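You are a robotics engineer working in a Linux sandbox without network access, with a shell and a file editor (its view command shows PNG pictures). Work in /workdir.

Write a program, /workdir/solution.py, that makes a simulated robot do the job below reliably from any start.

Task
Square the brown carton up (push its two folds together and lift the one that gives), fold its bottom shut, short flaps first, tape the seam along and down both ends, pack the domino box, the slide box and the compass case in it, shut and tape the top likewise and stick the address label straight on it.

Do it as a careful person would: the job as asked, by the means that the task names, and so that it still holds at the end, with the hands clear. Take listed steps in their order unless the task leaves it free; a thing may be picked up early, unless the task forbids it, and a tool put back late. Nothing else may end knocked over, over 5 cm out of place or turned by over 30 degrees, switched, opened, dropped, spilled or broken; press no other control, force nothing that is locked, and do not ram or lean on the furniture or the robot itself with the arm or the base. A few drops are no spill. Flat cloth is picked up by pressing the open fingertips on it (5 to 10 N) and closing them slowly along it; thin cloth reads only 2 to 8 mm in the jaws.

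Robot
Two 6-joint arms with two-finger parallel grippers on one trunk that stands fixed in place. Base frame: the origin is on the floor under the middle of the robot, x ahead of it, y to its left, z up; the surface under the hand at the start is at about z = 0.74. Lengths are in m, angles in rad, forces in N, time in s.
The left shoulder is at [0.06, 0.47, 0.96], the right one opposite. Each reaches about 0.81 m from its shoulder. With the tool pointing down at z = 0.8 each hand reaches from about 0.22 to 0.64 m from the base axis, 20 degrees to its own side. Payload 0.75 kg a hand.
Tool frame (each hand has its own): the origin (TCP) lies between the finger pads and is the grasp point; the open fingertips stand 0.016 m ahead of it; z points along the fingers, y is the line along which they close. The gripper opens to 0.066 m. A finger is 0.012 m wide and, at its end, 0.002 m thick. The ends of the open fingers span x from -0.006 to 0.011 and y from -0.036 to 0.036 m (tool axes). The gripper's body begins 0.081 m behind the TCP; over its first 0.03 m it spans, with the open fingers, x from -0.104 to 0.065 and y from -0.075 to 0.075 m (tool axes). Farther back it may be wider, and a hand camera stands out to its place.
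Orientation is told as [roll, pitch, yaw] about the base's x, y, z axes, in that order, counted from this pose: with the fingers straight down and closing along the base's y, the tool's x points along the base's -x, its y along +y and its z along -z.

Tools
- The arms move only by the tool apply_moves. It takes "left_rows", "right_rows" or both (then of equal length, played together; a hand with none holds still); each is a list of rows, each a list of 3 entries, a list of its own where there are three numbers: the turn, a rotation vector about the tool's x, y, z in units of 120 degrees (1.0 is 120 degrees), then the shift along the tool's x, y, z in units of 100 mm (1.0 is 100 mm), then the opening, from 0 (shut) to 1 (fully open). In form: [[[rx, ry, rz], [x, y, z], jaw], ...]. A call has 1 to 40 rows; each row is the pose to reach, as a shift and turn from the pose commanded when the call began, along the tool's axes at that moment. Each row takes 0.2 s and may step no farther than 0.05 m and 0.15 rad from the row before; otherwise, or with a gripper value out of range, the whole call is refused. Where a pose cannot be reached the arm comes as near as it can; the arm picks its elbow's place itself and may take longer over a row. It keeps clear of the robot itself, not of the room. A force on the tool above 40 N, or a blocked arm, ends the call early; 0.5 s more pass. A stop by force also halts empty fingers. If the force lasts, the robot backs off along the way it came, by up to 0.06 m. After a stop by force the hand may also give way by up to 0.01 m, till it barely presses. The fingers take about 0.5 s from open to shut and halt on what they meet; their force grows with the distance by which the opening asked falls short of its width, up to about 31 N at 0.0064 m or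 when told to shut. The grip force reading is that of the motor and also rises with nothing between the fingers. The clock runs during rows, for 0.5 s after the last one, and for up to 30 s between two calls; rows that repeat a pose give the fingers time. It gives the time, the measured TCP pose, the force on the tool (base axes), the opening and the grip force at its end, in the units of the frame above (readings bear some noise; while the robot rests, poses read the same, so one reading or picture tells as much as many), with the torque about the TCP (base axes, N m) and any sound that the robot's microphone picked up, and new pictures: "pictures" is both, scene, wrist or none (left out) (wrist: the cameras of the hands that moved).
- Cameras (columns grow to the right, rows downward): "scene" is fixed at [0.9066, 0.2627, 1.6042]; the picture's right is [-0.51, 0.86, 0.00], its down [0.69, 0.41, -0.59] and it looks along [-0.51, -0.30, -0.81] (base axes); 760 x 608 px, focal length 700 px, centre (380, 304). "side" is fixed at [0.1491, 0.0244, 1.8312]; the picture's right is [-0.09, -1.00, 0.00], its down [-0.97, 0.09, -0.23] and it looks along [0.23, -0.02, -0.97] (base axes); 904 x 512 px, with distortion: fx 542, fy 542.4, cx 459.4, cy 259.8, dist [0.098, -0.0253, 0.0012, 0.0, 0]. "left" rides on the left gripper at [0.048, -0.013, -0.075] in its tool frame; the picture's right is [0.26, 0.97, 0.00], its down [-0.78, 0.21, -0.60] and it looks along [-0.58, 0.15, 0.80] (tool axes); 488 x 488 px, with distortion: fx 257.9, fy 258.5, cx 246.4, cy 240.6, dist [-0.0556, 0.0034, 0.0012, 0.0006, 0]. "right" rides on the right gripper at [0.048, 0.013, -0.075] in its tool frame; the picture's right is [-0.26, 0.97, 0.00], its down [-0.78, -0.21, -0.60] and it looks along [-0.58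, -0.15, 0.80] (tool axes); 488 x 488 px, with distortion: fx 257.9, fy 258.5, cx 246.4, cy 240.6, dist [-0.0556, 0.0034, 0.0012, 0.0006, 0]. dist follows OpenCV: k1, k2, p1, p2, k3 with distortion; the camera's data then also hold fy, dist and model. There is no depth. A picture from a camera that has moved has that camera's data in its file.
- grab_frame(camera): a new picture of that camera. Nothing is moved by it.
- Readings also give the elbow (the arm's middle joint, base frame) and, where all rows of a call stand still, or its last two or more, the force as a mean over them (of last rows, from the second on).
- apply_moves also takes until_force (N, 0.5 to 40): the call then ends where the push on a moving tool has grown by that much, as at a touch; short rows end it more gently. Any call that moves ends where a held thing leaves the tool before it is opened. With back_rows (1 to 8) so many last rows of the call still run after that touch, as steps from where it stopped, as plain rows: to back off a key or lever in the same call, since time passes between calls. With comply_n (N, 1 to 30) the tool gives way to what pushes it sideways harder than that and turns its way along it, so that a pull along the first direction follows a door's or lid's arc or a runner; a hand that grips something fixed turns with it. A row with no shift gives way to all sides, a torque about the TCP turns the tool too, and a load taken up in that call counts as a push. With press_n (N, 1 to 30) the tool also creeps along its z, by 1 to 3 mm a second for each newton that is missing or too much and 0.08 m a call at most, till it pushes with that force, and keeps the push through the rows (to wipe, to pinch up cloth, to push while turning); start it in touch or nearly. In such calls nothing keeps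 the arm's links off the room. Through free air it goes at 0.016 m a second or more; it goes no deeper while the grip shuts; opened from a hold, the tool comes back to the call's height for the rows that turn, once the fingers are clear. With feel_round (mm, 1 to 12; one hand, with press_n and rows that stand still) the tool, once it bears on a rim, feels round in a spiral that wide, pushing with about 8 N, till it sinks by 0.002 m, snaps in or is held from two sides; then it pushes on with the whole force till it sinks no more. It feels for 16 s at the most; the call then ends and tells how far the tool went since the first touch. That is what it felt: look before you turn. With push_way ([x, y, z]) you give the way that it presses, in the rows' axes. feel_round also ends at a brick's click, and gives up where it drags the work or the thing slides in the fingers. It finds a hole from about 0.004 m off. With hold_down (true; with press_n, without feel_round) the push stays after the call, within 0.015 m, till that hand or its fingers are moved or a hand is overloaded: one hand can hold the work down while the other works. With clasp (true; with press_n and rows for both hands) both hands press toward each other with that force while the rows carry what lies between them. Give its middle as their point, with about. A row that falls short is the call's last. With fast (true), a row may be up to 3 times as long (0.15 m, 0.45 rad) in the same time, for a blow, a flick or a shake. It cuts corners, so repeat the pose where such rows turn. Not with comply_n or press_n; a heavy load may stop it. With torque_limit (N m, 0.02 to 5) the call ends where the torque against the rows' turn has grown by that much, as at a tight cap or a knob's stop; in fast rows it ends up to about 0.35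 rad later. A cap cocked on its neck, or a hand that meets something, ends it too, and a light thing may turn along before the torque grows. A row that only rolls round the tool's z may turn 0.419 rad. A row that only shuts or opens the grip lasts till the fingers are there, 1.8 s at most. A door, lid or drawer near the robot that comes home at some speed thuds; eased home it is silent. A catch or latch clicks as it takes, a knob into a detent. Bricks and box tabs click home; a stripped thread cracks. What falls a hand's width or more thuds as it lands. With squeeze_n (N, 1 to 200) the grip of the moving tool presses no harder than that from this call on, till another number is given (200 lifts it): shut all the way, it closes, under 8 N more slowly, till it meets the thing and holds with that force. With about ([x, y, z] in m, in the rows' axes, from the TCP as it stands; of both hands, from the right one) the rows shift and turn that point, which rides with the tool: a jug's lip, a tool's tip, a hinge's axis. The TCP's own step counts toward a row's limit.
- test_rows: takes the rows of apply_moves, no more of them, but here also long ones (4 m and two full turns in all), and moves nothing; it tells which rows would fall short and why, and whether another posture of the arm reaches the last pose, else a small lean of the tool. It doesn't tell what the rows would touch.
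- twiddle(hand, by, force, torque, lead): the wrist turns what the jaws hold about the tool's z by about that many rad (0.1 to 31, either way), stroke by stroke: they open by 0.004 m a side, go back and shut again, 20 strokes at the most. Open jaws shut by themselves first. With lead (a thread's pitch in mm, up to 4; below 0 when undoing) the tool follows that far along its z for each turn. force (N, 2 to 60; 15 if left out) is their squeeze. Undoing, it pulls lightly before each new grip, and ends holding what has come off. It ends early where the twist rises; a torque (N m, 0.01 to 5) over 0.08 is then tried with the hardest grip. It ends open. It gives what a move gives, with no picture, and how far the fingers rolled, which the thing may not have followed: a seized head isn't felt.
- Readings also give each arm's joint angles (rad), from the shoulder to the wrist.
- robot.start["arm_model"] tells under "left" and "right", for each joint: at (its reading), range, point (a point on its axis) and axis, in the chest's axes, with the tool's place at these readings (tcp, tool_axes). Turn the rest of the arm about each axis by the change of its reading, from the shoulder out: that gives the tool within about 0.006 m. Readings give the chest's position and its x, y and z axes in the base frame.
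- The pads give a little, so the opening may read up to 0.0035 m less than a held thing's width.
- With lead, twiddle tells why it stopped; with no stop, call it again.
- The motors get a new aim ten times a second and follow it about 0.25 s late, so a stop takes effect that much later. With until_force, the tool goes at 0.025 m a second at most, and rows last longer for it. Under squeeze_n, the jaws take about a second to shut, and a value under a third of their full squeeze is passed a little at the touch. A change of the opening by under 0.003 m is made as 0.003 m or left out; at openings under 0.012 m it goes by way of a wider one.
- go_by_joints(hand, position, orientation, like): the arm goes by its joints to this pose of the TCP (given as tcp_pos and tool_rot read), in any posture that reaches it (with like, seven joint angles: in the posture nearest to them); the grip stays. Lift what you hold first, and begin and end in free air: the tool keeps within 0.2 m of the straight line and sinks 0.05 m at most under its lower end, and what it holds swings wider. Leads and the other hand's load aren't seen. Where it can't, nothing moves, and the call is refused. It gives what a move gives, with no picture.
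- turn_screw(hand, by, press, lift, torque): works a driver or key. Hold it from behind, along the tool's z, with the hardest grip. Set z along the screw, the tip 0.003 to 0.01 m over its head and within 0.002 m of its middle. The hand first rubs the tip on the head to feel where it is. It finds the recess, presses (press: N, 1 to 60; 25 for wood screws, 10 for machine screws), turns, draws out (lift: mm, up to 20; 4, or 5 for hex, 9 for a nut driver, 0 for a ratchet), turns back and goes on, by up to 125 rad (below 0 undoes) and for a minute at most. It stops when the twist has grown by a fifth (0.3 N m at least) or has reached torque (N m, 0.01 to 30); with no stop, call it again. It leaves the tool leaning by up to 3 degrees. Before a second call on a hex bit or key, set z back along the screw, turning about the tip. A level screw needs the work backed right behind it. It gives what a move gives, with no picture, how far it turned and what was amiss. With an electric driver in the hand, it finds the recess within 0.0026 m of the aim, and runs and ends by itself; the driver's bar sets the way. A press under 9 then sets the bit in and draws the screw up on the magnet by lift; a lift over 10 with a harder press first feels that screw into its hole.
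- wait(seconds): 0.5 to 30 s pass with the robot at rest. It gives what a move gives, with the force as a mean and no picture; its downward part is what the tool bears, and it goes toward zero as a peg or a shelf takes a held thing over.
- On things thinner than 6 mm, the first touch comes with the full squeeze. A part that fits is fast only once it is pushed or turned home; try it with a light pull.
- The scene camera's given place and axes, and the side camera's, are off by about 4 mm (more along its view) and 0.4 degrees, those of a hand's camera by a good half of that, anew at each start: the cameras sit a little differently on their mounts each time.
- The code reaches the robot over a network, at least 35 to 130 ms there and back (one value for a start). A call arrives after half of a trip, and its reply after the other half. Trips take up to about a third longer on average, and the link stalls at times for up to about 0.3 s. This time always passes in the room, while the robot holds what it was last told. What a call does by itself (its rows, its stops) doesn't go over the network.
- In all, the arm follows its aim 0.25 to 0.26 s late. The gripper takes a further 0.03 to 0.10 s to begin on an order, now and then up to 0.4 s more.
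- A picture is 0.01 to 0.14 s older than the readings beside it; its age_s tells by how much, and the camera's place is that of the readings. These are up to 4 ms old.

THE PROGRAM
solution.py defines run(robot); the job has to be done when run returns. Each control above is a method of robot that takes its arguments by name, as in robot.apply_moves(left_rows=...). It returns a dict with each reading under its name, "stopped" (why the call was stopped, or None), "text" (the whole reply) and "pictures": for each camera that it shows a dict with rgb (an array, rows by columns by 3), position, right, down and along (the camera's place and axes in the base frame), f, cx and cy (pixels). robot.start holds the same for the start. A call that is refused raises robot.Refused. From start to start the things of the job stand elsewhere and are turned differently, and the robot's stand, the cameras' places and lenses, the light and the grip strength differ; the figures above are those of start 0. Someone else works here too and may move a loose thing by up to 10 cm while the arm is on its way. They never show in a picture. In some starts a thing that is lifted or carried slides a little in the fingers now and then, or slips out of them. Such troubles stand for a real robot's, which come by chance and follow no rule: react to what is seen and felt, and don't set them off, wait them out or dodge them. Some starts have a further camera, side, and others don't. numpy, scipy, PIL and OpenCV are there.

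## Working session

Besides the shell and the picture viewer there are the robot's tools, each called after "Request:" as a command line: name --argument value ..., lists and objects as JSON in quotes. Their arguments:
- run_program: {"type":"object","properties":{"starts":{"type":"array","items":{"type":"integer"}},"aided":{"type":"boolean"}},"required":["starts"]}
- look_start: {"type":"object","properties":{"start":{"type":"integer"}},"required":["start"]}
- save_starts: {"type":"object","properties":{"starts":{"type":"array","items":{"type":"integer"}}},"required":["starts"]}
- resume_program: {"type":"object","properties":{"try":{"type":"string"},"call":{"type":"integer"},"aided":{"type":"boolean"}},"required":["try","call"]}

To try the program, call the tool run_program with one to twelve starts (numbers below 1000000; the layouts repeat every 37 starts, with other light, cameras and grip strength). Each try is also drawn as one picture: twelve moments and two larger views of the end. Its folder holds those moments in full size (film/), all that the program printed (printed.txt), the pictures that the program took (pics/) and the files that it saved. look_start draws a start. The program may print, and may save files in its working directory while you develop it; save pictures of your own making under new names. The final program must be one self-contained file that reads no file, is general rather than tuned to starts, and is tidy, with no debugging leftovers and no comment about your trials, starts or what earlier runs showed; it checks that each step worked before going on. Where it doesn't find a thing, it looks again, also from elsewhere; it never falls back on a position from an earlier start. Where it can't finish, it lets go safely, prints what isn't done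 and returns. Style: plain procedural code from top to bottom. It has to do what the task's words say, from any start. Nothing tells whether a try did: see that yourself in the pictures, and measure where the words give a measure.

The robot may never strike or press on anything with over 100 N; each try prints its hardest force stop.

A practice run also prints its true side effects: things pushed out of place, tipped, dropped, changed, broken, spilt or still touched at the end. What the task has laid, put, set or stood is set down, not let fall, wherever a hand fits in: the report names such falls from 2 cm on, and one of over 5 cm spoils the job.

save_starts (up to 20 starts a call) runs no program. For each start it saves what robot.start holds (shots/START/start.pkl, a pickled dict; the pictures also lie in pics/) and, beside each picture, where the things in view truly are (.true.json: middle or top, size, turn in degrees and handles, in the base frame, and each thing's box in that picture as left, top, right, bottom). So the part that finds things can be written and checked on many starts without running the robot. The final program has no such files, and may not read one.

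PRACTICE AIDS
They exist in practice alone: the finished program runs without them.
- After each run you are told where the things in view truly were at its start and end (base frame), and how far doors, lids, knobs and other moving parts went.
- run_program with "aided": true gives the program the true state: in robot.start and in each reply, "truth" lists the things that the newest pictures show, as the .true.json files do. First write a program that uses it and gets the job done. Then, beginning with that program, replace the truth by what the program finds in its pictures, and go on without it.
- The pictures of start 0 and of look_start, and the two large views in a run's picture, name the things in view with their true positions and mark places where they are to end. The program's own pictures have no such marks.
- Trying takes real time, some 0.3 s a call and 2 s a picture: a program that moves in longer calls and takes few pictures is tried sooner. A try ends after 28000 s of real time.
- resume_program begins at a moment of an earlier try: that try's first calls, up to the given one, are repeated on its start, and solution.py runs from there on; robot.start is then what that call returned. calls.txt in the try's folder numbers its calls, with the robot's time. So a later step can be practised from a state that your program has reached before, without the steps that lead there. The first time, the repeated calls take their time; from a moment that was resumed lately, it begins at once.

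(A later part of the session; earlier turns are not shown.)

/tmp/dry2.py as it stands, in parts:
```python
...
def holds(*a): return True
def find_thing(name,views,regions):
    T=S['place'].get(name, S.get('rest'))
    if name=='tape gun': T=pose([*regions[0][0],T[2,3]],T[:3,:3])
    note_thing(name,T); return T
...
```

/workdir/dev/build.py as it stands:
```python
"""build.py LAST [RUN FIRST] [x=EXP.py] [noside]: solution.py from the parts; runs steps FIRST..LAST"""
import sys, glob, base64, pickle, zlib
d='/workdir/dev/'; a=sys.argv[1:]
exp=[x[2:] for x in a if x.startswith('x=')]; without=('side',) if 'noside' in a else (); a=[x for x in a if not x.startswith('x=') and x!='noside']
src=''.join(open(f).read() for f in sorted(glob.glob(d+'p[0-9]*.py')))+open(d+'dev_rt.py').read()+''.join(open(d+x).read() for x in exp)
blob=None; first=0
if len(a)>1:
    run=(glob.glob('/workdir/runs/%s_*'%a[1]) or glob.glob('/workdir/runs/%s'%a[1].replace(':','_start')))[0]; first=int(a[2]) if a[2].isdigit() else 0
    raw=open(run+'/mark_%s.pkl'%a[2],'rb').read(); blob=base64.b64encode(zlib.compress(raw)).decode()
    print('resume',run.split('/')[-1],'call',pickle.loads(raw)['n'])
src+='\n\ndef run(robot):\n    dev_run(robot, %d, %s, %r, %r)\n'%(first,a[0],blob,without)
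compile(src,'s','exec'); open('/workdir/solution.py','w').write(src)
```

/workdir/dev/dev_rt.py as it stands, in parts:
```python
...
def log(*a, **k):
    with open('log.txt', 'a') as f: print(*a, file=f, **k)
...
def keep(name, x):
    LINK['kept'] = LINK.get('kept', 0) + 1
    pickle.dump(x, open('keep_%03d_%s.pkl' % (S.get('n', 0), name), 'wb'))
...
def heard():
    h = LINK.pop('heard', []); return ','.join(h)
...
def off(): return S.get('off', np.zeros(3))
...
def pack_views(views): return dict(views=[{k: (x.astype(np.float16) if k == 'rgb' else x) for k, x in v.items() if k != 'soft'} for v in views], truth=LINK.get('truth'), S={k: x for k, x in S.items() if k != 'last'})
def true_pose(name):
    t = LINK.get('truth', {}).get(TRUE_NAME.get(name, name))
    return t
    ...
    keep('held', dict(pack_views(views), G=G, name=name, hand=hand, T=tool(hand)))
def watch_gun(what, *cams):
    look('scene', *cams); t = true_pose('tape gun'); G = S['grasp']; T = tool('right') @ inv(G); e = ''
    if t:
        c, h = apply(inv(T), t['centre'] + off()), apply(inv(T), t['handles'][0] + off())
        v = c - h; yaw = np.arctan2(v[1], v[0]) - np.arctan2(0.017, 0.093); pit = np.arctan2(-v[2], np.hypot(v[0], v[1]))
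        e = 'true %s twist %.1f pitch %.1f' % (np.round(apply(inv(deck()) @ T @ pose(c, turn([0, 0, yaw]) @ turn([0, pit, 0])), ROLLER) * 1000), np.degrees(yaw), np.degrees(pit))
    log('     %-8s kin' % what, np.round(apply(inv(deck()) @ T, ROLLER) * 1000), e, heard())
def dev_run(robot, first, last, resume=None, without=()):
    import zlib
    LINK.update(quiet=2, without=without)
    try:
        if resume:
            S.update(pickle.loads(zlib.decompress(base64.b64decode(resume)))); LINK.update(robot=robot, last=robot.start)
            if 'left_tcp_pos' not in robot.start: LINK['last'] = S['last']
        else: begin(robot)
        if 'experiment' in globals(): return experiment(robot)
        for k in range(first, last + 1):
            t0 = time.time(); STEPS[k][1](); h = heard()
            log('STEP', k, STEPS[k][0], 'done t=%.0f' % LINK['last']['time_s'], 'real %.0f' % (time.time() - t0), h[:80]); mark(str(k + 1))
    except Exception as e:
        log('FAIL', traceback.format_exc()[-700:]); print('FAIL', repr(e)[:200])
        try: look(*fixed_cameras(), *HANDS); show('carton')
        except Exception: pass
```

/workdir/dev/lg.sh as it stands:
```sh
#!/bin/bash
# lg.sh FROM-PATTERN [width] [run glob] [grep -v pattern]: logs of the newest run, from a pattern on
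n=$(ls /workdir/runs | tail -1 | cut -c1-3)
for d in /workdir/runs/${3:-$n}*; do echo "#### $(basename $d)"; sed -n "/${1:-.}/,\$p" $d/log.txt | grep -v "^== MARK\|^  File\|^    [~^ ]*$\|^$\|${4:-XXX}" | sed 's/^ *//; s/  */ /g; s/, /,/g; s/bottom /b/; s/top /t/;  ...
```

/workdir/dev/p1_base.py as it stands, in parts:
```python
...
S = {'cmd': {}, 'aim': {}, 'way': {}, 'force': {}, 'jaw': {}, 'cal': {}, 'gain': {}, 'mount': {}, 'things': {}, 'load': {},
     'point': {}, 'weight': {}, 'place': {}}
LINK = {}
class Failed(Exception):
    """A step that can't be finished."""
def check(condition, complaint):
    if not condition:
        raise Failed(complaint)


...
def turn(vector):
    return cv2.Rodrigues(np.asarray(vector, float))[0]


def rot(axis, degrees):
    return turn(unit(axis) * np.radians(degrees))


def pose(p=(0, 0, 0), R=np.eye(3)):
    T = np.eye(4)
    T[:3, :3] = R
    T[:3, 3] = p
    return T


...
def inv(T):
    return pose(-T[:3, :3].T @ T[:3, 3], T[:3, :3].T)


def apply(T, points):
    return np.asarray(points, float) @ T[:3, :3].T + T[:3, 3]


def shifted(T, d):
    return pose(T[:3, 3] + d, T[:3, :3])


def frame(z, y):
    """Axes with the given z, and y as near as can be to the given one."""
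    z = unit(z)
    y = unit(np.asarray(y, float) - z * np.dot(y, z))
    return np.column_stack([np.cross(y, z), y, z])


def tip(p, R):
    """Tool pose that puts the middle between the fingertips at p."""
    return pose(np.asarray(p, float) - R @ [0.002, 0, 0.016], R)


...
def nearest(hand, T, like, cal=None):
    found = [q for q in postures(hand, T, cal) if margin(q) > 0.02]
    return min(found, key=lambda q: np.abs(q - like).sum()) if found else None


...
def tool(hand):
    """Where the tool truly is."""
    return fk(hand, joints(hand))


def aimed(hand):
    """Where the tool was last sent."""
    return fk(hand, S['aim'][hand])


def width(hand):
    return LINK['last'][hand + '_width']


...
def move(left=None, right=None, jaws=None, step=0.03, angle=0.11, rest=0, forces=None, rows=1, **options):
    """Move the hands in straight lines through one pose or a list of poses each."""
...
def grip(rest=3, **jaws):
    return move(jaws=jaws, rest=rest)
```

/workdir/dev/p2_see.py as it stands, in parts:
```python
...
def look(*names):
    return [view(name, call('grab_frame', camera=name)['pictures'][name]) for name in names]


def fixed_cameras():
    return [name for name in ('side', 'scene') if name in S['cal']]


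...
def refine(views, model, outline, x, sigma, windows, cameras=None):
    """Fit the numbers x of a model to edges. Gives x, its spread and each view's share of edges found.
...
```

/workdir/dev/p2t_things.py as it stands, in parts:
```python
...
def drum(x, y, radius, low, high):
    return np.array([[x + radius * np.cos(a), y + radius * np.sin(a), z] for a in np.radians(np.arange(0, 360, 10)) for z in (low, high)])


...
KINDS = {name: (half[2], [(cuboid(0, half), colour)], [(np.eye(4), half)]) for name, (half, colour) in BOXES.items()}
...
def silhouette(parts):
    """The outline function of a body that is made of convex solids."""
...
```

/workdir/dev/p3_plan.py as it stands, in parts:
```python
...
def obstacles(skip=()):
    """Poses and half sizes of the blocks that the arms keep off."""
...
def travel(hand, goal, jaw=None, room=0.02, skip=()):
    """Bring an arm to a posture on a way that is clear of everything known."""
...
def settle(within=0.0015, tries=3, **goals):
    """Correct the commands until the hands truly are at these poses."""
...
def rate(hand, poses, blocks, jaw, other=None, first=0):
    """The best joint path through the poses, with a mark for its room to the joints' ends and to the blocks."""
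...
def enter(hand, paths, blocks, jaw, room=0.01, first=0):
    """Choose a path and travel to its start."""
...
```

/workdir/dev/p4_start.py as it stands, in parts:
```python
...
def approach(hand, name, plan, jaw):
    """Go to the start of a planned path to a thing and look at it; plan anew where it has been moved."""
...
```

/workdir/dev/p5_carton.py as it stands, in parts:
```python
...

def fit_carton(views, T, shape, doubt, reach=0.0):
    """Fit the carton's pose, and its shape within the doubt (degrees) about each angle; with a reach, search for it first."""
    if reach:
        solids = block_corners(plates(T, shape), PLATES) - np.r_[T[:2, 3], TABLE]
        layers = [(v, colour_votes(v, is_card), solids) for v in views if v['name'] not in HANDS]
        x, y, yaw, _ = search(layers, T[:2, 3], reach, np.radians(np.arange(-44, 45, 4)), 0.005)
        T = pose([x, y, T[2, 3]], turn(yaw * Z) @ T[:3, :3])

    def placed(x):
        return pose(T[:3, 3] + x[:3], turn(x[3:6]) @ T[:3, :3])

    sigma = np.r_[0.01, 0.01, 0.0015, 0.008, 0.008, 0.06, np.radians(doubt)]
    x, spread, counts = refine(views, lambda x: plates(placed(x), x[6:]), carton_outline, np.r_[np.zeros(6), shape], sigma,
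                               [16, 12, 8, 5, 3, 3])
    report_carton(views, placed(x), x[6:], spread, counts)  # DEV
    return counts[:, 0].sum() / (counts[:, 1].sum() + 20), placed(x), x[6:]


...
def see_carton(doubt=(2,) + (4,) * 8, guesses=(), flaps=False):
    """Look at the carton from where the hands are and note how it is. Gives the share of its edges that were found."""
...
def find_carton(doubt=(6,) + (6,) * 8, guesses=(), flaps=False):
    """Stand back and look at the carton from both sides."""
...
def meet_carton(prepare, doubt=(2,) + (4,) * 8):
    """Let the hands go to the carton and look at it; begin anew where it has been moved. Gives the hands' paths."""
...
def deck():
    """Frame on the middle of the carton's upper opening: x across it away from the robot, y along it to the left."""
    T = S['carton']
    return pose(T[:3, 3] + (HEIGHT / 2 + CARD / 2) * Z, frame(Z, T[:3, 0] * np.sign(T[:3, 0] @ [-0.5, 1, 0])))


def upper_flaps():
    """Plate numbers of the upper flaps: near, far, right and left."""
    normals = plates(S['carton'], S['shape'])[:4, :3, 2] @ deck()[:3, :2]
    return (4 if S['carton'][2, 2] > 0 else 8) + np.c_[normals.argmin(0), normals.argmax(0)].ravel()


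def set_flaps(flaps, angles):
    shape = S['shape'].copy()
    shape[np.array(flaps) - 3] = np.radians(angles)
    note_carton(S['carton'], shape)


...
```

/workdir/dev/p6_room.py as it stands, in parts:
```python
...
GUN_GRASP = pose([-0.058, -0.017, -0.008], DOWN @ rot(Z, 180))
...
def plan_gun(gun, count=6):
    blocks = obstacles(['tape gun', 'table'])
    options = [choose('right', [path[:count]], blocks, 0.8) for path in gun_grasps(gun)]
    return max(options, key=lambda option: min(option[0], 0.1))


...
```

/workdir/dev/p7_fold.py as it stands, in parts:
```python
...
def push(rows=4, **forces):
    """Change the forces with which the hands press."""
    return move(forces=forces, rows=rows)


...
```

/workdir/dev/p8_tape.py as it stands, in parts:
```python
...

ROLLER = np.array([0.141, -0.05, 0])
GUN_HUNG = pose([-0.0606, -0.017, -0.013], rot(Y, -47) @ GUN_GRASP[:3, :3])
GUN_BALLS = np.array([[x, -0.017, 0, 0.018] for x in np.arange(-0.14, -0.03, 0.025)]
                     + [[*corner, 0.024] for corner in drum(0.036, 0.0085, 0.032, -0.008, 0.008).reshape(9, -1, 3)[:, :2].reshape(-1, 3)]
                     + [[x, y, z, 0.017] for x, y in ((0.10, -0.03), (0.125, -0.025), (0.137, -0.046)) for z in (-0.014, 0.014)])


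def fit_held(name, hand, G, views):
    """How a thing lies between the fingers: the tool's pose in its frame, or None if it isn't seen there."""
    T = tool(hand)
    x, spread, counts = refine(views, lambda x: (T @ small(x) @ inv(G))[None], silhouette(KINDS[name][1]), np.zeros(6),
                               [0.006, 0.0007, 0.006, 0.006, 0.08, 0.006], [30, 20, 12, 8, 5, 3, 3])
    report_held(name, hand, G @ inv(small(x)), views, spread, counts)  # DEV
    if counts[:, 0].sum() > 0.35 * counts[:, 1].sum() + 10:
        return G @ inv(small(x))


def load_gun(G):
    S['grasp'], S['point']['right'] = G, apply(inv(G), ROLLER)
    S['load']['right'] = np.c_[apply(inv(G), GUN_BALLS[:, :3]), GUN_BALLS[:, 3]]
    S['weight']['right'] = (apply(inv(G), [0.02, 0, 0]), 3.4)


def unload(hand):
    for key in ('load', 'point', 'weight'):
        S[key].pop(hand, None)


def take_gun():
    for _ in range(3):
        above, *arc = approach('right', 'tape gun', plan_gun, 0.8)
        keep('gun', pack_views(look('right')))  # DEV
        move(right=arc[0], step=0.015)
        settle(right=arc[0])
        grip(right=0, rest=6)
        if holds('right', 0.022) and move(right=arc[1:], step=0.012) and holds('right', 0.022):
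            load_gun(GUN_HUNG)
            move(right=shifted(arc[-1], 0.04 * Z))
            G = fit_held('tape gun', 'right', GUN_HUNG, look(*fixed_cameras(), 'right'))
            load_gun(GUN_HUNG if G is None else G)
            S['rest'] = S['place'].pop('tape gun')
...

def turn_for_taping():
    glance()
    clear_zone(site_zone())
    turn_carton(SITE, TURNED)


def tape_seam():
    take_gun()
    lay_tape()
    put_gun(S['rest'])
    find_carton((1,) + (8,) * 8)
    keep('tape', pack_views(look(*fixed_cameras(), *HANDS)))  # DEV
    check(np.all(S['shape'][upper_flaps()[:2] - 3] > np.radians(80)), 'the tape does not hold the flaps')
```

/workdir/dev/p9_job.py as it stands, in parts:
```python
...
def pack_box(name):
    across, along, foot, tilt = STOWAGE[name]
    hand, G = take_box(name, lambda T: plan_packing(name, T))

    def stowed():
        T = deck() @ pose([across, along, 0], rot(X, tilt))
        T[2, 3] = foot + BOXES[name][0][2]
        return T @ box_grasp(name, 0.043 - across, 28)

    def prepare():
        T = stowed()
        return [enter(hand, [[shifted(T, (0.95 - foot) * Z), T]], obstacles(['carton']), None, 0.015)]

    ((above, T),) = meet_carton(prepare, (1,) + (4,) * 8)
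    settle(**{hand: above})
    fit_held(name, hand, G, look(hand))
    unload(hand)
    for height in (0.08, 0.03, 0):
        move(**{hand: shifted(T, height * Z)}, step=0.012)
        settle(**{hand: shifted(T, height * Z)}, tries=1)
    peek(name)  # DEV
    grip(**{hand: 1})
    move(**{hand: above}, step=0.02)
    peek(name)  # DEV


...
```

View /workdir/tmp/a.png

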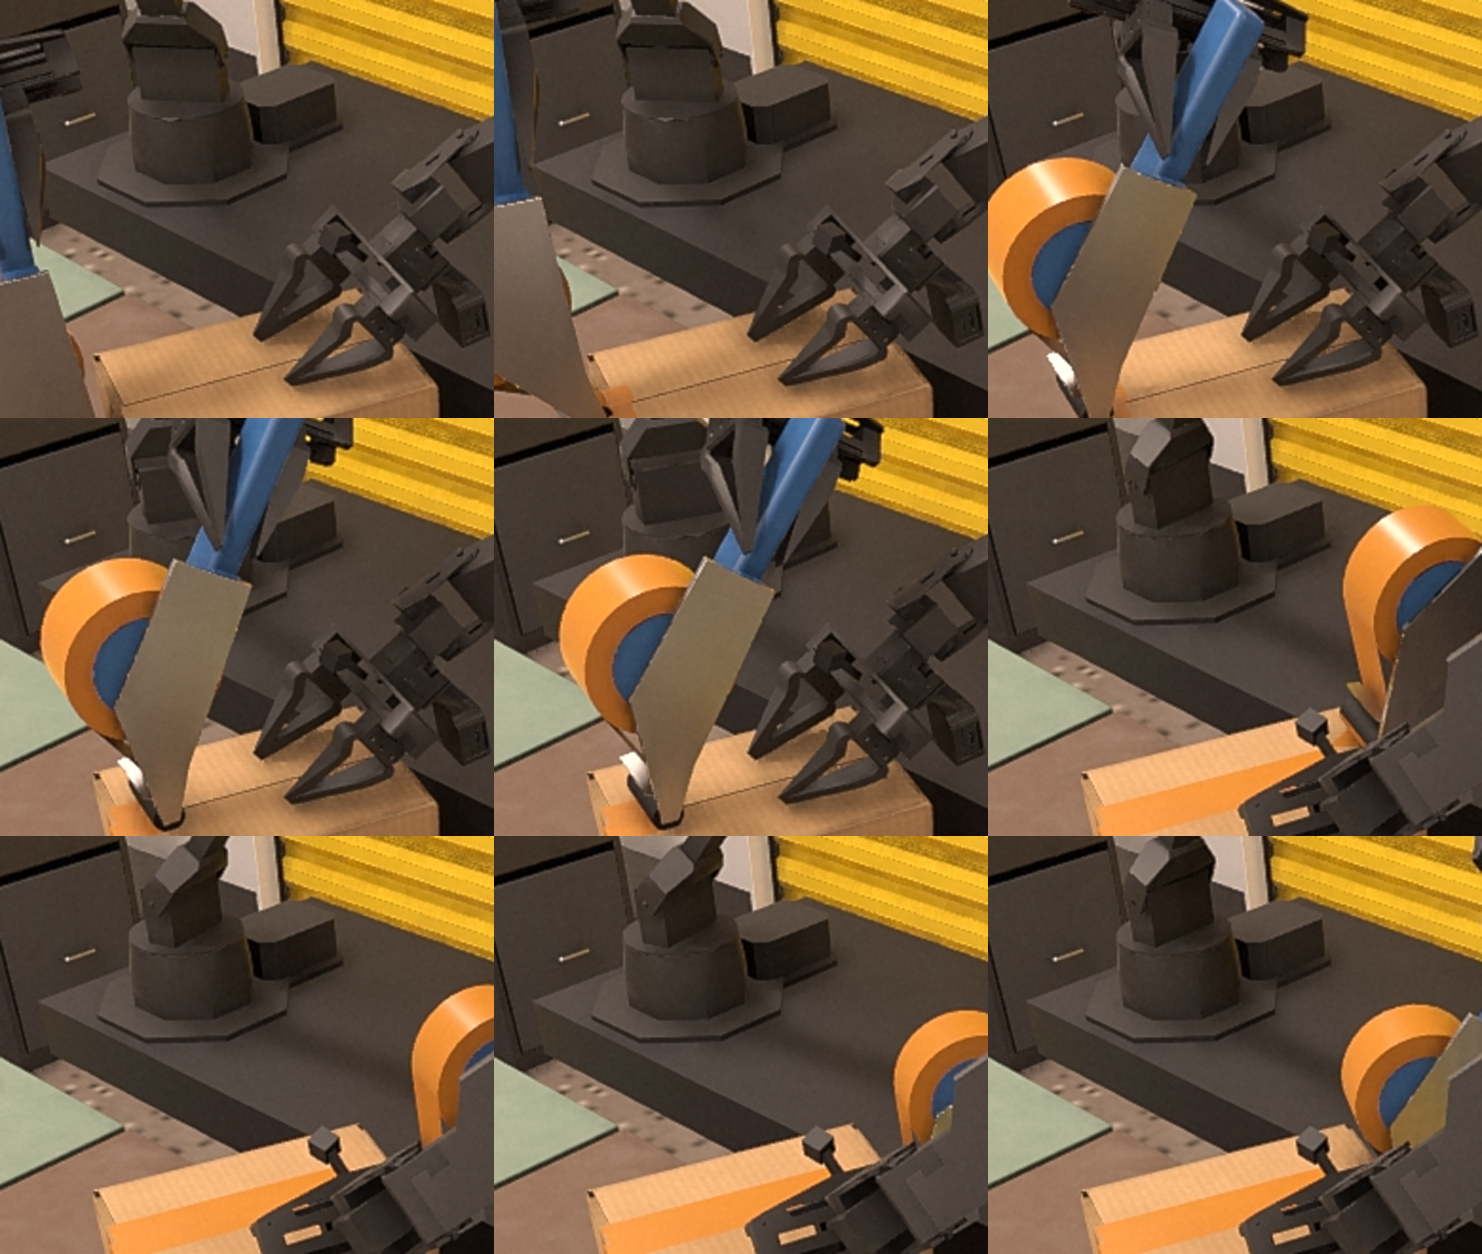

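```bash
cd /workdir/dev; sed -n '140,260p' p2_see.py
```

```text
    R = poses[:, :3, :3]
    o = np.einsum('bi,bij->bj', eye - poses[:, :3, 3], R)
    d = np.einsum('ni,bij->nbj', points - eye, R) + 1e-12
    a, b = (-halves - o) / d, (halves - o) / d
    enter, leave = np.minimum(a, b).max(2), np.maximum(a, b).min(2)
    return np.where((enter < leave) & (enter > 0), enter, np.inf)


def block_corners(poses, halves):
    signs = np.array([[i, j, k] for i in (-1, 1) for j in (-1, 1) for k in (-1, 1)])
    return np.array([apply(T, signs * half) for T, half in zip(poses, halves)])


def level_map(v, image, centre, reach, z, cell):
    """An image resampled on a level plane; zero where the camera doesn't see it."""
    ticks = np.arange(-round(reach / cell), round(reach / cell) + 1) * cell
    points = np.stack(np.broadcast_arrays(centre[0] + ticks[None], centre[1] + ticks[:, None], z), -1)
    pixels = project(v, points).astype(np.float32)
    return cv2.remap(image.astype(np.float32), pixels[..., 0], pixels[..., 1], cv2.INTER_LINEAR)


def colour_votes(v, colour):
    """Per pixel: 1 for the colour, -1 for another, 0 where the robot is."""
    rgb = cv2.GaussianBlur(v['rgb'], (0, 0), 1.0)
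    votes = np.where(colour(rgb), 1.0, -1.0)
    arms = np.zeros(votes.shape, np.uint8)
    for hand in HANDS:
        centres, radii = arm_balls(hand, v['q'][hand], v['width'][hand])
        depths = (centres - v['T'][:3, 3]) @ v['T'][:3, 2]
        for pixel, radius, depth in zip(project(v, centres), radii, depths):
            if depth > 0.02 and np.abs(pixel).max() < 3000:
                cv2.circle(arms, tuple(pixel.astype(int).tolist()), int((radius + 0.012) / depth * v['f'][0]), 1, -1)
    _, s, value = hsv(rgb)
    votes[(arms > 0) & ((s < 0.22) | (value < 0.3)) & ((votes < 0) | is_robot(rgb))] = 0
    return votes


def search(layers, centre, reach, yaws, cell=0.004):
    """Best place on the table for a shape: x, y, yaw, match. A layer is a view, its votes and solids about the shape's foot."""
    half = int(1.5 * max(np.abs(solid).max() for *_, solids in layers for solid in solids) / cell) + 10
    levels = [TABLE + np.mean([solid[:, 2].mean() for solid in solids]) for *_, solids in layers]
    maps = [level_map(v, votes, centre, reach + half * cell, z, cell) for (v, votes, _), z in zip(layers, levels)]
    best = (0, 0, 0, -np.inf)
    for yaw in yaws:
        score = 0
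        for (v, _, solids), z, seen in zip(layers, levels, maps):
            eye, mask = v['T'][:3, 3], np.zeros((2 * half + 1,) * 2, np.uint8)
            for solid in solids:
                d = apply(planar(*centre[:2], yaw), solid) - eye
                flat = (eye + d * (z - eye[2]) / np.minimum(d[:, 2:], -0.01))[:, :2] - centre[:2]
                hull = cv2.convexHull(np.round((flat / cell + half) * 8).astype(np.int32))
                cv2.fillConvexPoly(mask, hull, 1, shift=3)
            halo = cv2.dilate(mask, np.ones((9, 9), np.uint8)) - mask
            template = mask / max(1, mask.sum()) - 0.6 * halo / max(1, halo.sum())
            score = score + cv2.matchTemplate(seen, template.astype(np.float32), cv2.TM_CCORR) / (1.6 * len(layers))
        row, col = np.unravel_index(np.argmax(score), score.shape)
        if score[row, col] > best[3]:
            middle = (len(score) - 1) / 2
            best = (centre[0] + (col - middle) * cell, centre[1] + (row - middle) * cell, yaw, score[row, col])
    return best


def find_edges(v, points, outward, along, colour, window):
    """Near each projected edge point, the step out of the colour: pixel, normal, found, could be seen."""
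    if 'soft' not in v:
        v['soft'] = cv2.GaussianBlur(v['rgb'].astype(np.float32), (0, 0), 0.8)
    pixels = project(v, points)
    t = project(v, points + 1e-3 * along) - pixels
    n = t[:, ::-1] * [1, -1] / (np.linalg.norm(t, axis=1)[:, None] + 1e-9)
    n *= np.where(np.sum(n * (project(v, points + 1e-3 * outward) - pixels), 1) < 0, -1, 1)[:, None]
    offsets = np.arange(-2 * window - 6, 2 * window + 7) / 2
    line = pixels[:, None] + offsets[:, None] * n[:, None]
    profile = sample(v['soft'], line)
    own, robot, shown = colour(profile), is_robot(profile), inside(v, line, 1)
    a, b = profile[:, 4:-8], profile[:, 8:-4]
    step = np.linalg.norm(a - b, axis=2) / (np.linalg.norm(a + b, axis=2) / 2 + 60)
    valid = own[:, :-12] & shown[:, :-12] & shown[:, 12:] & ~(robot[:, 12:] & (window > 5))
    score = step * valid * np.where(own[:, 12:], 0.7 if colour is is_card else 0.15, 1) * np.exp(-0.5 * (offsets[6:-6] / window) ** 2)
    k = np.clip(score.argmax(1), 1, score.shape[1] - 2)
    low, top, high = (step[np.arange(len(k)), k + i] for i in (-1, 0, 1))
    found = (score[np.arange(len(k)), k] > 0.035) & (top >= 0.97 * low) & (top >= 0.97 * high)
    fine = np.clip((high - low) / (2 * np.maximum(2 * top - low - high, 1e-6)), -1, 1)
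    middle = len(offsets) // 2
    return pixels + (offsets[6:-6][k] + fine / 2)[:, None] * n, n, found, shown[:, middle] & ~robot[:, middle - 6]


def refine(views, model, outline, x, sigma, windows, cameras=None):
    """Fit the numbers x of a model to edges. Gives x, its spread and each view's share of edges found.

    model(x) gives the poses of its bodies, outline(poses, view, window) the edge points to look for.
    """
    x, start, free = np.array(x, float), np.array(x, float), np.flatnonzero(sigma)
    sigma = np.asarray(sigma, float)[free]
    cameras = cameras or (lambda _: [v['T'] for v in views])
    for window in windows:
        poses, matches = model(x), []
        for v, T in zip(views, cameras(x)):
            v['T'] = T
            body, local, outward, along, colour = outline(poses, v, window)
            points, outward, along = (np.einsum('nij,nj->ni', poses[body, :3, :3], a) for a in (local, outward, along))
            pixels, n, found, shown = find_edges(v, points + poses[body, :3, 3], outward, along, colour, window)
            matches.append((body[found], np.c_[local, np.ones(len(local))][found], pixels[found], n[found], shown.sum()))

        def misses(x):
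            poses = model(x)
            return [np.sum((project(v, np.einsum('nij,nj->ni', poses[body, :3], local), T) - pixels) * n, 1)
                    for v, T, (body, local, pixels, n, _) in zip(views, cameras(x), matches)]

        r = np.concatenate(misses(x))
        J = np.column_stack([(np.concatenate(misses(x + 1e-5 * np.eye(len(x))[j])) - r) / 1e-5 for j in free]) * sigma
        now, change = (x - start)[free] / sigma, np.zeros(len(free))
        for scale in np.geomspace(window, max(0.7, window / 6), 8):
            w = 0.5 / (1 + ((r + J @ change) / scale) ** 2) ** 2 / max(1.0, scale)
            H = J.T @ (w[:, None] * J) + np.eye(len(free))
            change = -np.linalg.solve(H, J.T @ (w * r) + now)
        x[free] += change * sigma
    spread = np.zeros(len(x))
    spread[free] = np.sqrt(np.diag(np.linalg.inv(H))) * sigma
    counts = np.array([[np.sum(np.abs(r) < 1.5), match[4]] for r, match in zip(misses(x), matches)])
    for v, T in zip(views, cameras(x)):
        v['T'] = T
```

```bash
cd /workdir/dev; python3 - <<'E'
p='p8_tape.py'; s=open(p).read()
a=s.index("ROLLER = np.array"); b=s.index("def turn_for_taping")
s=s[:a]+'''ROLLER = np.array([0.141, -0.05, 0])
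# How the hand holds the gun: the TCP in the gun's frame, then the gun's swing, twist and roll between the fingers.
GUN_HUNG = np.array([-0.063, -0.017, -0.012, np.radians(47), 0, 0])
GUN_BALLS = np.array([[x, -0.017, 0, 0.018] for x in np.arange(-0.14, -0.03, 0.025)]
                     + [[*corner, 0.024] for corner in drum(0.036, 0.0085, 0.032, -0.008, 0.008).reshape(9, -1, 3)[:, :2].reshape(-1, 3)]
                     + [[x, y, z, 0.017] for x, y in ((0.10, -0.03), (0.125, -0.025), (0.137, -0.046)) for z in (-0.014, 0.014)]
                     + [[x, -0.038, -0.027, 0.012] for x in np.arange(-0.02, 0.1, 0.025)])


def gun_grip(grasp):
    return pose(grasp[:3], turn(-grasp[4] * Z) @ turn(-grasp[3] * Y) @ turn(grasp[5] * X) @ GUN_GRASP[:3, :3])


def load_gun(grasp):
    G = inv(gun_grip(grasp))
    S['grasp'], S['point']['right'] = grasp, apply(G, ROLLER)
    S['load']['right'] = np.c_[apply(G, GUN_BALLS[:, :3]), GUN_BALLS[:, 3]]
    S['weight']['right'] = (apply(G, [0.02, 0, 0]), 3.4)


def unload(hand):
    for key in ('load', 'point', 'weight'):
        S[key].pop(hand, None)


def see_gun(twist):
    """Note how the gun lies between the fingers, given about how far it is twisted. Gives its twist in degrees."""
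    check(width('right') > 0.012, 'the tape gun has slipped out of the hand')
    T, views, best = tool('right'), look(*fixed_cameras(), 'right'), (0, None)
    for change in ([0] * 6, [0.012, 0, 0.02, 0, 0, 0], [0, 0, 0, -0.15, 0, 0]):
        if best[0] < 0.45:
            start = np.r_[S['grasp'][:4], np.radians(twist), 0] + change
            grasp, spread, counts = refine(views, lambda x: (T @ inv(gun_grip(x)))[None], silhouette(KINDS['tape gun'][1]), start,
                                           [0.006, 0.002, 0.006, 0.06, 0.08, 0.02], [30, 20, 12, 8, 5, 3, 3])
            best = max(best, (counts[:, 0].sum() / (counts[:, 1].sum() + 20), grasp), key=lambda fit: fit[0])
            report_gun(views, grasp, spread, counts)  # DEV
    load_gun(best[1] if best[0] > 0.3 else np.r_[S['grasp'][:4], np.radians(twist), 0])
    return np.degrees(S['grasp'][4])


def rolling(s, z, lean, twist, x=0.0):
    """Tool pose with the gun's roller at s along the seam and z over the deck; the gun leans the way that it goes."""
    a = np.radians(lean)
    R = np.column_stack([[0, -np.sin(a), -np.cos(a)], [0, -np.cos(a), np.sin(a)], -X])
    return deck() @ pose([x, s, z] - R @ ROLLER, R) @ gun_grip(np.r_[S['grasp'][:4], np.radians(twist), S['grasp'][5]])


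def roller():
    """Where the roller is, in the deck's frame."""
    return apply(inv(deck()) @ tool('right'), S['point']['right'])


def plan_seam():
    stages = [(-0.15, 0.03, 12, 0), (-0.15, -0.056, 0, 0), (-0.12, 0, 4, 8), (-0.11, 0, 37, 8), (0, 0, 45, 8), (0.108, 0, 60, 8),
              (0.128, -0.008, 65, -5), (0.12, -0.05, 60, -8), (0.15, -0.05, 36, -6)]
    return rate('right', [rolling(*stage) for stage in stages], obstacles(['carton']), None)


def take_gun():
    """Take the gun by its handle and let it swing down against the hand; again, where it doesn't hang as it should."""
    for _ in range(4):
        above, *arc = approach('right', 'tape gun', plan_gun, 0.8)
        move(right=arc[0], step=0.015)
        settle(right=arc[0])
        grip(right=0, rest=6)
        if holds('right', 0.022) and move(right=arc[1:], step=0.012) and holds('right', 0.022):
            S['rest'] = S['place'].pop('tape gun')
            del S['things']['tape gun']
            load_gun(GUN_HUNG)
            move(right=shifted(arc[-1], 0.04 * Z))
            see_gun(0)
            log('  seam', plan_seam()[0])  # DEV
            if np.all(np.abs(S['grasp'] - GUN_HUNG)[:4] < [0.015, 0.01, 0.01, 0.12]) and plan_seam()[1] is not None:
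                return
            put_gun()
        else:
            grip(right=0.8)
            move(right=shifted(aimed('right'), 0.06 * Z))
    raise Failed('the tape gun can not be grasped')


def put_gun():
    """Set the gun down where it was, roller first, and let it swing flat."""
    gun = S['rest']
    mark, q, (above, *arc) = plan_gun(shifted(gun, gun[:3, :3] @ (S['grasp'] - GUN_HUNG)[:3]))
    check(q is not None, 'the tape gun can not be put back')
    travel('right', nearest('right', shifted(arc[-1], 0.03 * Z), q[-1]), None, 0.015)
    move(right=arc[:1:-1], step=0.012)
    unload('right')
    move(right=arc[1::-1], step=0.008)
    settle(right=arc[0])
    grip(right=0.8)
    move(right=above, step=0.02)
    find_thing('tape gun', look(*fixed_cameras(), 'right'), [(gun[:2, 3], 0.1)])


def lay_tape():
    """One strip up the far end, along the seam and down the near end, while the left hand holds the carton down."""
    wall, r = 0.1245, 0.0115

    def prepare():
        paths = [[deck() @ tip([0, 0.01, z], rot(Z, -swing_) @ frame(rot(X, -lean) @ -Z, -X)) for z in (0.075, 0.03, 0.003)]
                 for lean, swing_ in ((55, 0), (52, 15))]
        return [enter('left', paths, obstacles(['carton']), 1, 0.008)]

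    (path,) = meet_carton(prepare)
    move(left=path[1:], step=0.008)
    push(left=-20 * Z)
    set_flaps(upper_flaps()[:2], [90, 90])
    see_carton((1,) + (1,) * 8)
    t = deck()[:3, 1]
    mark, q = plan_seam()
    check(q is not None, 'the tape gun does not reach the seam')
    travel('right', q[0], None, 0.012)
    twist = see_gun(0)
    move(right=rolling(-0.14, -0.052, 0, twist), step=0.012)
    settle(0.002, right=rolling(-0.14, -0.052, 0, twist))
    move(right=rolling(-wall, -0.052, 2, twist), step=0.006)
    move(right=rolling(-wall, -0.046, 2, 7), forces={'right': 6.5 * t}, rows=5)
    twist = see_gun(8)
    move(right=rolling(-wall, 0.002, 4, twist), step=0.005)
    for s, z, lean, along, down in ((-0.124, 0.004, 35, 6, 0), (-0.12, 0.018, 37, 5.5, 0), (-0.085, r, 38, 2, 7)):
        move(right=rolling(s, z, lean, twist - 1), forces={'right': along * t - down * Z}, step=0.004, angle=0.05)
    twist = see_gun(6)
    move(left=shifted(aimed('left'), 0.025 * Z + 0.03 * t), forces={'left': np.zeros(3)}, rows=4)
    path = enter('left', [[deck() @ tip([0.058, 0.03, z], frame(rot(Y, 52) @ -Z, Y)) for z in (0.028, 0.003)]], obstacles(['carton']), 0, 0.008)
    move(left=path[1], step=0.008)
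    push(left=-20 * Z)
    move(right=[rolling(-0.03, r, 42, twist), rolling(0.085, r, 54, twist + 1)], step=0.006)
    twist = see_gun(8)
    s = 0.085 + np.clip(0.106 - roller()[1], 0, 0.04)
    move(right=rolling(s, r, 58, twist), step=0.004, angle=0.04)
    see_gun(twist)
    move(right=rolling(0.11, r + 0.002, 60, -4), forces={'right': np.zeros(3)}, step=0.003, rows=6)
    twist = see_gun(-1)
    move(right=[rolling(wall, r + 0.002, 62, twist), rolling(wall + 0.005, r - 0.006, 64, twist), rolling(wall + 0.005, -0.005, 66, twist)], step=0.004, angle=0.04)
    twist = see_gun(twist)
    settle(0.002, 2, right=rolling(wall + 0.002, -0.005, 66, twist))
    move(right=rolling(wall, -0.01, 60, -7), forces={'right': -6.5 * t}, rows=7)
    twist = see_gun(-7)
    move(right=rolling(wall, -0.052, 60, twist), step=0.005)
    see_gun(twist)  # DEV
    move(right=rolling(wall + 0.002, -0.052, 50, twist), forces={'right': -4 * t}, step=0.004, angle=0.04)
    move(right=rolling(wall + 0.0044, -0.052, 37, twist), step=0.004, angle=0.04)
    see_gun(twist)  # DEV
    move(right=rolling(0.15, -0.05, 36, -5.5), forces={'right': np.zeros(3)}, step=0.005)
    move(right=rolling(0.14, 0.05, 45, -5.5), step=0.008)
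    move(left=shifted(aimed('left'), 0.05 * Z + 0.03 * deck()[:3, 0]), right=rolling(0.05, 0.09, 45, -5.5), forces={'left': np.zeros(3)}, rows=4)
    see_gun(-5)


'''+s[b:]
s=s.replace("put_gun(S['rest'])","put_gun()").replace("find_carton((1,) + (8,) * 8)\n    keep('tape'","find_carton((1,) + (3,) * 8)\n    keep('tape'")
open(p,'w').write(s)
p='p9_job.py'; s=open(p).read()
s=s.replace("    fit_held(name, hand, G, look(hand))\n","    keep('box', dict(pack_views(look(*fixed_cameras(), hand)), G=G, name=name, hand=hand, T=tool(hand)))  # DEV\n")
open(p,'w').write(s)
p='dev_rt.py'; s=open(p).read()
a=s.index("def watch_gun("); b=s.index("def dev_run")
s=s[:a]+'''def report_gun(views, g, spread, counts):
    t = true_pose('tape gun'); T = tool('right') @ inv(gun_grip(g)); e = ''; D = inv(deck())
    if t:
        c, h = apply(inv(T), t['centre'] + off()), apply(inv(T), t['handles'][0] + off())
        v = c - h; yaw = np.arctan2(v[1], v[0]) - np.arctan2(0.017, 0.093); pit = np.arctan2(-v[2], np.hypot(v[0], v[1]))
        e = 'true %s' % np.round(apply(D @ T @ pose(c, turn([0, 0, yaw]) @ turn([0, pit, 0])), ROLLER) * 1000).astype(int)
    x = (D @ T)[:3, 0]
    log('  GUN', np.round(g[:3] * 1000).astype(int), np.degrees(g[3:]).round(1), 'at', np.round(apply(D @ T, ROLLER) * 1000).astype(int), e, 'lean %.0f' % np.degrees(np.arctan2(-x[1], -x[2])),
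        'F', np.round(D[:3, :3] @ LINK['last']['right_wrist_force']).astype(int), 'w%.1f' % (1000 * width('right')), ' '.join('%d/%d' % tuple(c) for c in counts), heard())
    keep('gun', dict(pack_views(views), g=g, T=tool('right')))
'''+s[b:]
open(p,'w').write(s)
# lower flaps and hidden flaps keep their angles
p='p5_carton.py'; s=open(p).read()
s=s.replace("""def fit_carton(views, T, shape, doubt, reach=0.0):
    \"\"\"Fit the carton's pose, and its shape within the doubt (degrees) about each angle; with a reach, search for it first.\"\"\"
""","""def fit_carton(views, T, shape, doubt, reach=0.0):
    \"\"\"Fit the carton's pose, and its shape within the doubt (degrees) about each angle; with a reach, search for it first.\"\"\"
    lower, upper = (slice(5, 9), slice(1, 5))[::1 if T[2, 2] > 0 else -1]
    doubt = np.array(doubt, float)
    if abs(T[2, 2]) > 0.9:
        doubt[lower] = 0.5 * (shape[lower] < 1)
        doubt[upper][1::2] *= shape[upper][::2].max() < 1.4
""")
open(p,'w').write(s)
E
sed -i 's/^def fit_held.*/def see_gun(t): return t/' /tmp/dry2.py; sed -n '/^def plates/,/^def /p' p2_see.py | head -30; python3 /tmp/dry2.py n 2 2>&1 | cut -c1-250;  python3 build.py 7 068:2 7
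```

```text
def plates(T, shape):
    """Poses of the four walls and eight flaps; each has its z outward and its y toward the bottom."""
    slant = np.array([np.cos(shape[0]), np.sin(shape[0]), 0])
    runs = [X, slant, -X, -slant]
    middles = [-slant * BREADTH / 2, X * LENGTH / 2, slant * BREADTH / 2, -X * LENGTH / 2]
    out = []
    for run, middle in zip(runs, middles):
        normal = np.array([run[1], -run[0], 0])
        out.append(T @ pose(middle + normal * CARD / 2, np.column_stack([run, Z, normal])))
    for k, angle in enumerate(shape[1:]):
        end = 1 if k < 4 else -1
        hinge = pose([0, end * PLATES[k % 4, 1], 0], turn([-end * angle, 0, 0]))
        out.append(out[k % 4] @ hinge @ pose([0, end * FLAP / 2, 0]))
    return np.array(out)


def carton_outline(poses, v, window):
Traceback (most recent call last):
  File "/tmp/dry2.py", line 40, in <module>
    for k in range(2,15): STEPS[k][1](); LINES.append('STEP %d'%k)
                          ~~~~~~~~~~~^^
  File "/workdir/dev/p9_job.py", line 36, in pack
    pack_box(name)
    ~~~~~~~~^^^^^^
  File "/workdir/dev/p9_job.py", line 20, in pack_box
    keep('box', dict(pack_views(look(*fixed_cameras(), hand)), G=G, name=name, hand=hand, T=tool(hand)))  # DEV
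                ~~~~^^^^^^^^^^^^^^^^^^^^^^^^^^^^^^^^^^^^^^^^^^^^^^^^^^^^^^^^^^^^^^^^^^^^^^^^^^^^^^^^^^^
TypeError: 'NoneType' object is not iterable
resume 068_start2 call 369
```

```bash
cd /workdir/dev; sed -i 's/^def pack_views.*/def pack_views(v): return {}/' /tmp/dry2.py; python3 /tmp/dry2.py n 2 2>&1 | cut -c1-250
```

```text
2 ok t=937 cpu 14 l-turn_over:-0.02
```

Request:
resume_program --try "068_start2" --call 369 --aided true

```text
start 2: the program ran to its end; ended at 682 s after 98 calls; force stops 0; side effects: none; picture: runs/069_start2/film.png
truly, at the start (base frame, m): brown carton middle [0.353, 0.15, 0.742], turned -88.0 degrees; domino box middle [0.363, 0.446, 0.758], turned 27.0 degrees; brown carton inside top [0.311, 0.148, 0.818], turned -88.0 degrees; slide box middle [0.329, 0.318, 0.758], turned -177.0 degrees; compass case middle [0.358, -0.398, 0.755], turned -28.0 degrees; address label middle [0.476, 0.358, 0.815], turned -90.0 degrees; brown carton back bottom flap middle [0.274, -0.004, 0.751], turned to 0.0 degrees (shut 90.0, open 0.0); brown carton back wall middle [0.36, 0.0, 0.751], turned to 178.0 degrees (shut 90.0, open 0.0); label feeder middle [0.511, 0.357, 0.777], turned -90.0 degrees; brown carton back top flap middle [0.446, 0.004, 0.751], turned to 0.0 degrees (shut 90.0, open 0.0); brown carton front bottom flap middle [0.267, 0.146, 0.742], turned to 0.0 degrees (shut 90.0, open 0.0); brown carton left bottom flap middle [0.269, 0.181, 0.748], turned to 0.0 degrees (shut 90.0, open 0.0); brown carton left wall middle [0.352, 0.185, 0.748], turned to 2.0 degrees (shut 90.0, open 0.0); brown carton left top flap middle [0.434, 0.189, 0.748], turned to 0.0 degrees (shut 90.0, open 0.0); brown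 carton front top flap middle [0.44, 0.154, 0.742], turned to 0.0 degrees (shut 90.0, open 0.0); blue tape gun middle [0.404, -0.254, 0.769], turned 10.0 degrees
truly, at the end (base frame, m): brown carton middle [0.325, -0.084, 0.864], turned -22.0 degrees; domino box middle [0.363, 0.446, 0.758], turned 27.0 degrees; brown carton inside top [0.353, -0.013, 0.906], turned -22.0 degrees; slide box middle [0.329, 0.318, 0.758], turned -177.0 degrees; compass case middle [0.586, -0.393, 0.755], turned -146.0 degrees; address label middle [0.476, 0.358, 0.815], turned -90.0 degrees; brown carton left bottom flap middle [0.287, 0.012, 0.908], turned to 89.9 degrees (shut 90.0, open 0.0); brown carton front bottom flap middle [0.339, -0.049, 0.912], turned to 90.3 degrees (shut 90.0, open 0.0); brown carton back bottom flap middle [0.373, 0.021, 0.912], turned to 90.2 degrees (shut 90.0, open 0.0); brown carton right bottom flap middle [0.425, -0.04, 0.908], turned to 89.9 degrees (shut 90.0, open 0.0); brown carton left wall middle [0.252, 0.028, 0.864], turned to 87.9 degrees (shut 90.0, open 0.0); brown carton right wall middle [0.459, -0.056, 0.864], turned to 87.9 degrees (shut 90.0, open 0.0); brown carton back wall middle [0.387, 0.056, 0.864], turned to 92.1 degrees (shut 90.0, open 0.0); blue tape gun middle [0.363, -0.335, 0.769], turned 5.0 degrees; brown carton front top flap middle [0.325, -0.084, 0.778], turned to 0.4 degrees (shut 90.0, open 0.0); brown carton right top flap middle [0.459, -0.056, 0.782], turned to -0.0 degrees (shut 90.0, open 0.0)
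truly, parts that move: brown carton back bottom flap turns from 90 (shut) to 0 (open) degrees: 0 at the start, -1.5 to 90.3 on the way, 90.2 at the end; brown carton back wall turns from 90 (shut) to 0 (open) degrees: 178 at the start, 90.8 to 178 on the way, 92.1 at the end; brown carton back top flap turns from 90 (shut) to 0 (open) degrees: 0 at the start, -1.6 to 0.3 on the way, -0.2 at the end; brown carton front bottom flap turns from 90 (shut) to 0 (open) degrees: 0 at the start, -3 to 90.3 on the way, 90.3 at the end; brown carton left bottom flap turns from 90 (shut) to 0 (open) degrees: 0 at the start, 0 to 104.2 on the way, 89.9 at the end; brown carton left wall turns from 90 (shut) to 0 (open) degrees: 2 at the start, 2 to 89.2 on the way, 87.9 at the end; brown carton left top flap turns from 90 (shut) to 0 (open) degrees: 0 at the start, 0 to 0 on the way, 0 at the end; brown carton front top flap turns from 90 (shut) to 0 (open) degrees: 0 at the start, -0.7 to 3.2 on the way, 0.4 at the end
```

```bash
cd /workdir/dev; ./lg.sh . 160 "" "THING\|flap [0-9]" | head -50
```

```text
#### 069_start2
GUN [-66 -16 -12] [46.9 -.6 -1.3] at [-253 -308 -88] true [-254 -307 -89] lean 39 F [ 0 0 -6] w21.8 54/89 72/132 118/149 
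seam .4338868396752136
enter left lay_tape .44 0
FIT [ .361 -.013 .863] y-22 88,53,89,51,88,29,-0,1,-0 .64 57/69 97/146 70/92 0/25 err [2 3 0] dev [ 6 15 4]
FIT [ .36 -.013 .864] y-22 88,90,89,90,88,29,-0,1,-0 .57 64/104 110/161 39/60 0/27 err [1 4 1] dev [ 7 15 3]
GUN [-70 -18 -13] [52.9 1.4 .2] at [ 18 -152 26] true [ 19 -147 28] lean 12 F [-6 3 -7] w21.8 0/12 35/187 82/166 
GUN [-68 -17 -14] [52.5 1.5 1.3] at [ 14 -148 28] true [ 18 -147 28] lean 11 F [-6 3 -7] w21.8 0/11 56/179 50/173 
GUN [-68 -17 -15] [52.7 1.8 1.6] at [ 15 -148 27] true [ 18 -147 28] lean 11 F [-6 3 -7] w21.8 0/11 60/179 48/171 
GUN [-69 -19 -15] [53.7 9.6 .3] at [ 0 -129 -46] true [ -6 -128 -46] lean 4 F [-6 -3 -8] w25.0 7/25 58/158 20/155 rip
GUN [-57 -18 3] [61.9 11.7 -0. ] at [ 46 -136 -33] true [ -4 -129 -46] lean 6 F [-6 -3 -8] w25.0 13/58 52/165 28/282 
GUN [-69 -20 -15] [52.1 10.3 .7] at [ -6 -130 -46] true [ -7 -128 -46] lean 4 F [-6 -3 -8] w25.0 7/24 57/158 28/141 
GUN [-70 -17 -15] [48.4 5.4 -0. ] at [ -8 -57 14] true [ -8 -55 13] lean 34 F [ 3 1 10] w22.6 37/57 57/164 23/127 snap,rip,rip,rip
GUN [-67 -19 -9] [49.9 5.7 .2] at [ 4 -57 17] true [ -8 -55 13] lean 34 F [ 3 1 10] w22.6 6/67 61/171 32/154 
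GUN [-70 -17 -15] [47.1 6.5 -.2] at [-13 -60 16] true [ -8 -55 13] lean 35 F [ 3 1 10] w22.6 24/59 49/163 28/126 
enter left lay_tape .43 0
GUN [-72 -21 -8] [41.7 9.3 .7] at [-18 87 13] true [-17 87 14] lean 54 F [-4 -4 2] w24.2 44/138 65/162 34/131 rip,rip
GUN [-71 -21 -7] [40.8 8.8 .6] at [-20 89 13] true [-17 87 14] lean 54 F [-4 -4 2] w24.2 41/136 69/162 36/122 
GUN [-71 -21 -8] [41.2 9.3 .9] at [-19 88 13] true [-17 87 14] lean 54 F [-4 -4 2] w24.2 39/134 67/162 34/124 
GUN [-71 -23 -4] [35.1 10.8 .5] at [-19 110 12] true [-12 109 14] lean 57 F [4 2 4] w25.7 42/133 55/128 31/125 
GUN [-70 -24 -2] [34. 10.1 .1] at [-20 111 12] true [-12 108 14] lean 57 F [4 2 4] w25.7 41/134 53/131 36/128 
GUN [-71 -24 -3] [33.9 10.6 .7] at [-22 111 12] true [-12 108 14] lean 57 F [4 2 4] w25.7 42/133 49/129 33/127 
GUN [-74 -21 -8] [33. -3.1 .4] at [-13 106 12] true [ -6 106 13] lean 61 F [ 1 0 -2] w21.6 61/138 62/125 36/127 
GUN [-73 -23 -5] [31.8 -4.2 .3] at [-15 109 11] true [ -6 106 13] lean 60 F [ 1 0 -2] w21.6 56/133 58/122 32/107 
GUN [-73 -22 -6] [32. -3.7 .6] at [-15 108 12] true [ -7 106 13] lean 60 F [ 1 0 -2] w21.6 58/135 59/123 40/112 
GUN [-73 -21 -7] [31.9 -4.1 .3] at [ -3 129 -7] true [ 4 128 -9] lean 66 F [ 0 0 -4] w21.8 62/137 27/76 33/135 snap
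GUN [-72 -24 0] [29. -5.4 .1] at [ -7 131 -8] true [ 4 128 -9] lean 65 F [ 0 0 -4] w21.8 44/135 30/73 28/91 
GUN [-73 -22 -5] [30.9 -4.7 .1] at [ -5 130 -8] true [ 4 128 -9] lean 65 F [ 0 0 -4] w21.8 55/136 26/76 33/102 
GUN [-76 -17 -16] [ 26.9 -12.6 -.8] at [-29 126 -25] true [-30 128 -26] lean 58 F [ 5 9 -5] w25.0 49/147 62/101 32/123 
GUN [-79 -18 3] [ 21.2 -10.9 -.5] at [-31 120 -20] true [-29 128 -26] lean 59 F [ 5 9 -5] w25.0 20/130 39/92 35/109 
GUN [-76 -16 -17] [ 26.6 -12.9 -1.5] at [-30 126 -25] true [-30 128 -26] lean 58 F [ 5 9 -5] w25.0 60/145 63/101 26/123 
GUN [-77 -11 -17] [ 22.9 -13.6 -1.3] at [-16 119 -43] true [-18 127 -50] lean 64 F [ 2 7 -2] w26.9 59/151 27/44 21/129 rip
GUN [-77 -11 -17] [ 22.8 -13.5 -1.2] at [-17 119 -43] true [-19 127 -50] lean 64 F [ 2 7 -2] w26.9 58/149 26/44 20/129 
GUN [-76 -15 -18] [ 23.3 -15.4 -.9] at [-17 123 -46] true [-19 127 -50] lean 62 F [ 2 7 -2] w26.9 59/152 28/46 21/132 
GUN [-76 -12 -17] [ 22.9 -16.2 -.1] at [ -5 127 -51] true [ -6 128 -50] lean 38 F [ 3 6 -6] w26.9 58/136 59/114 26/140 snap
GUN [-76 -12 -17] [ 23.6 -16.1 -.3] at [ -2 126 -51] true [ -6 128 -50] lean 38 F [ 3 6 -6] w26.9 64/138 59/114 30/139 
GUN [-77 -12 -18] [ 21.5 -16.6 -.6] at [-10 128 -51] true [ -5 128 -50] lean 38 F [ 3 6 -6] w26.9 55/136 75/114 26/137 
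GUN [-76 -13 -16] [ 24.2 -11. -.5] at [13 66 78] true [ 5 70 77] lean 40 F [ 6 2 -4] w24.5 59/153 45/122 39/155 
GUN [-76 -13 -16] [ 24.1 -11. -.5] at [13 66 78] true [ 5 70 77] lean 40 F [ 6 2 -4] w24.5 57/153 47/122 40/156 
GUN [-73 -12 -18] [ 20. -11.8 0. ] at [-5 72 79] true [ 5 70 77] lean 39 F [ 6 2 -4] w24.5 38/133 28/130 37/153 
FIT [ .36 -.014 .864] y-22 88,90,89,91,88,29,-0,1,-0 .52 84/162 102/207 146/217 54/139 err [2 2 1] dev [ 7 14 3]
FIT [ .36 -.014 .864] y-22 88,90,89,91,88,29,-0,1,-0 .52 84/162 102/207 146/217 54/139 err [2 2 1] dev [ 7 14 3]
STEP 7 taping its bdone t=680 real 226 
```

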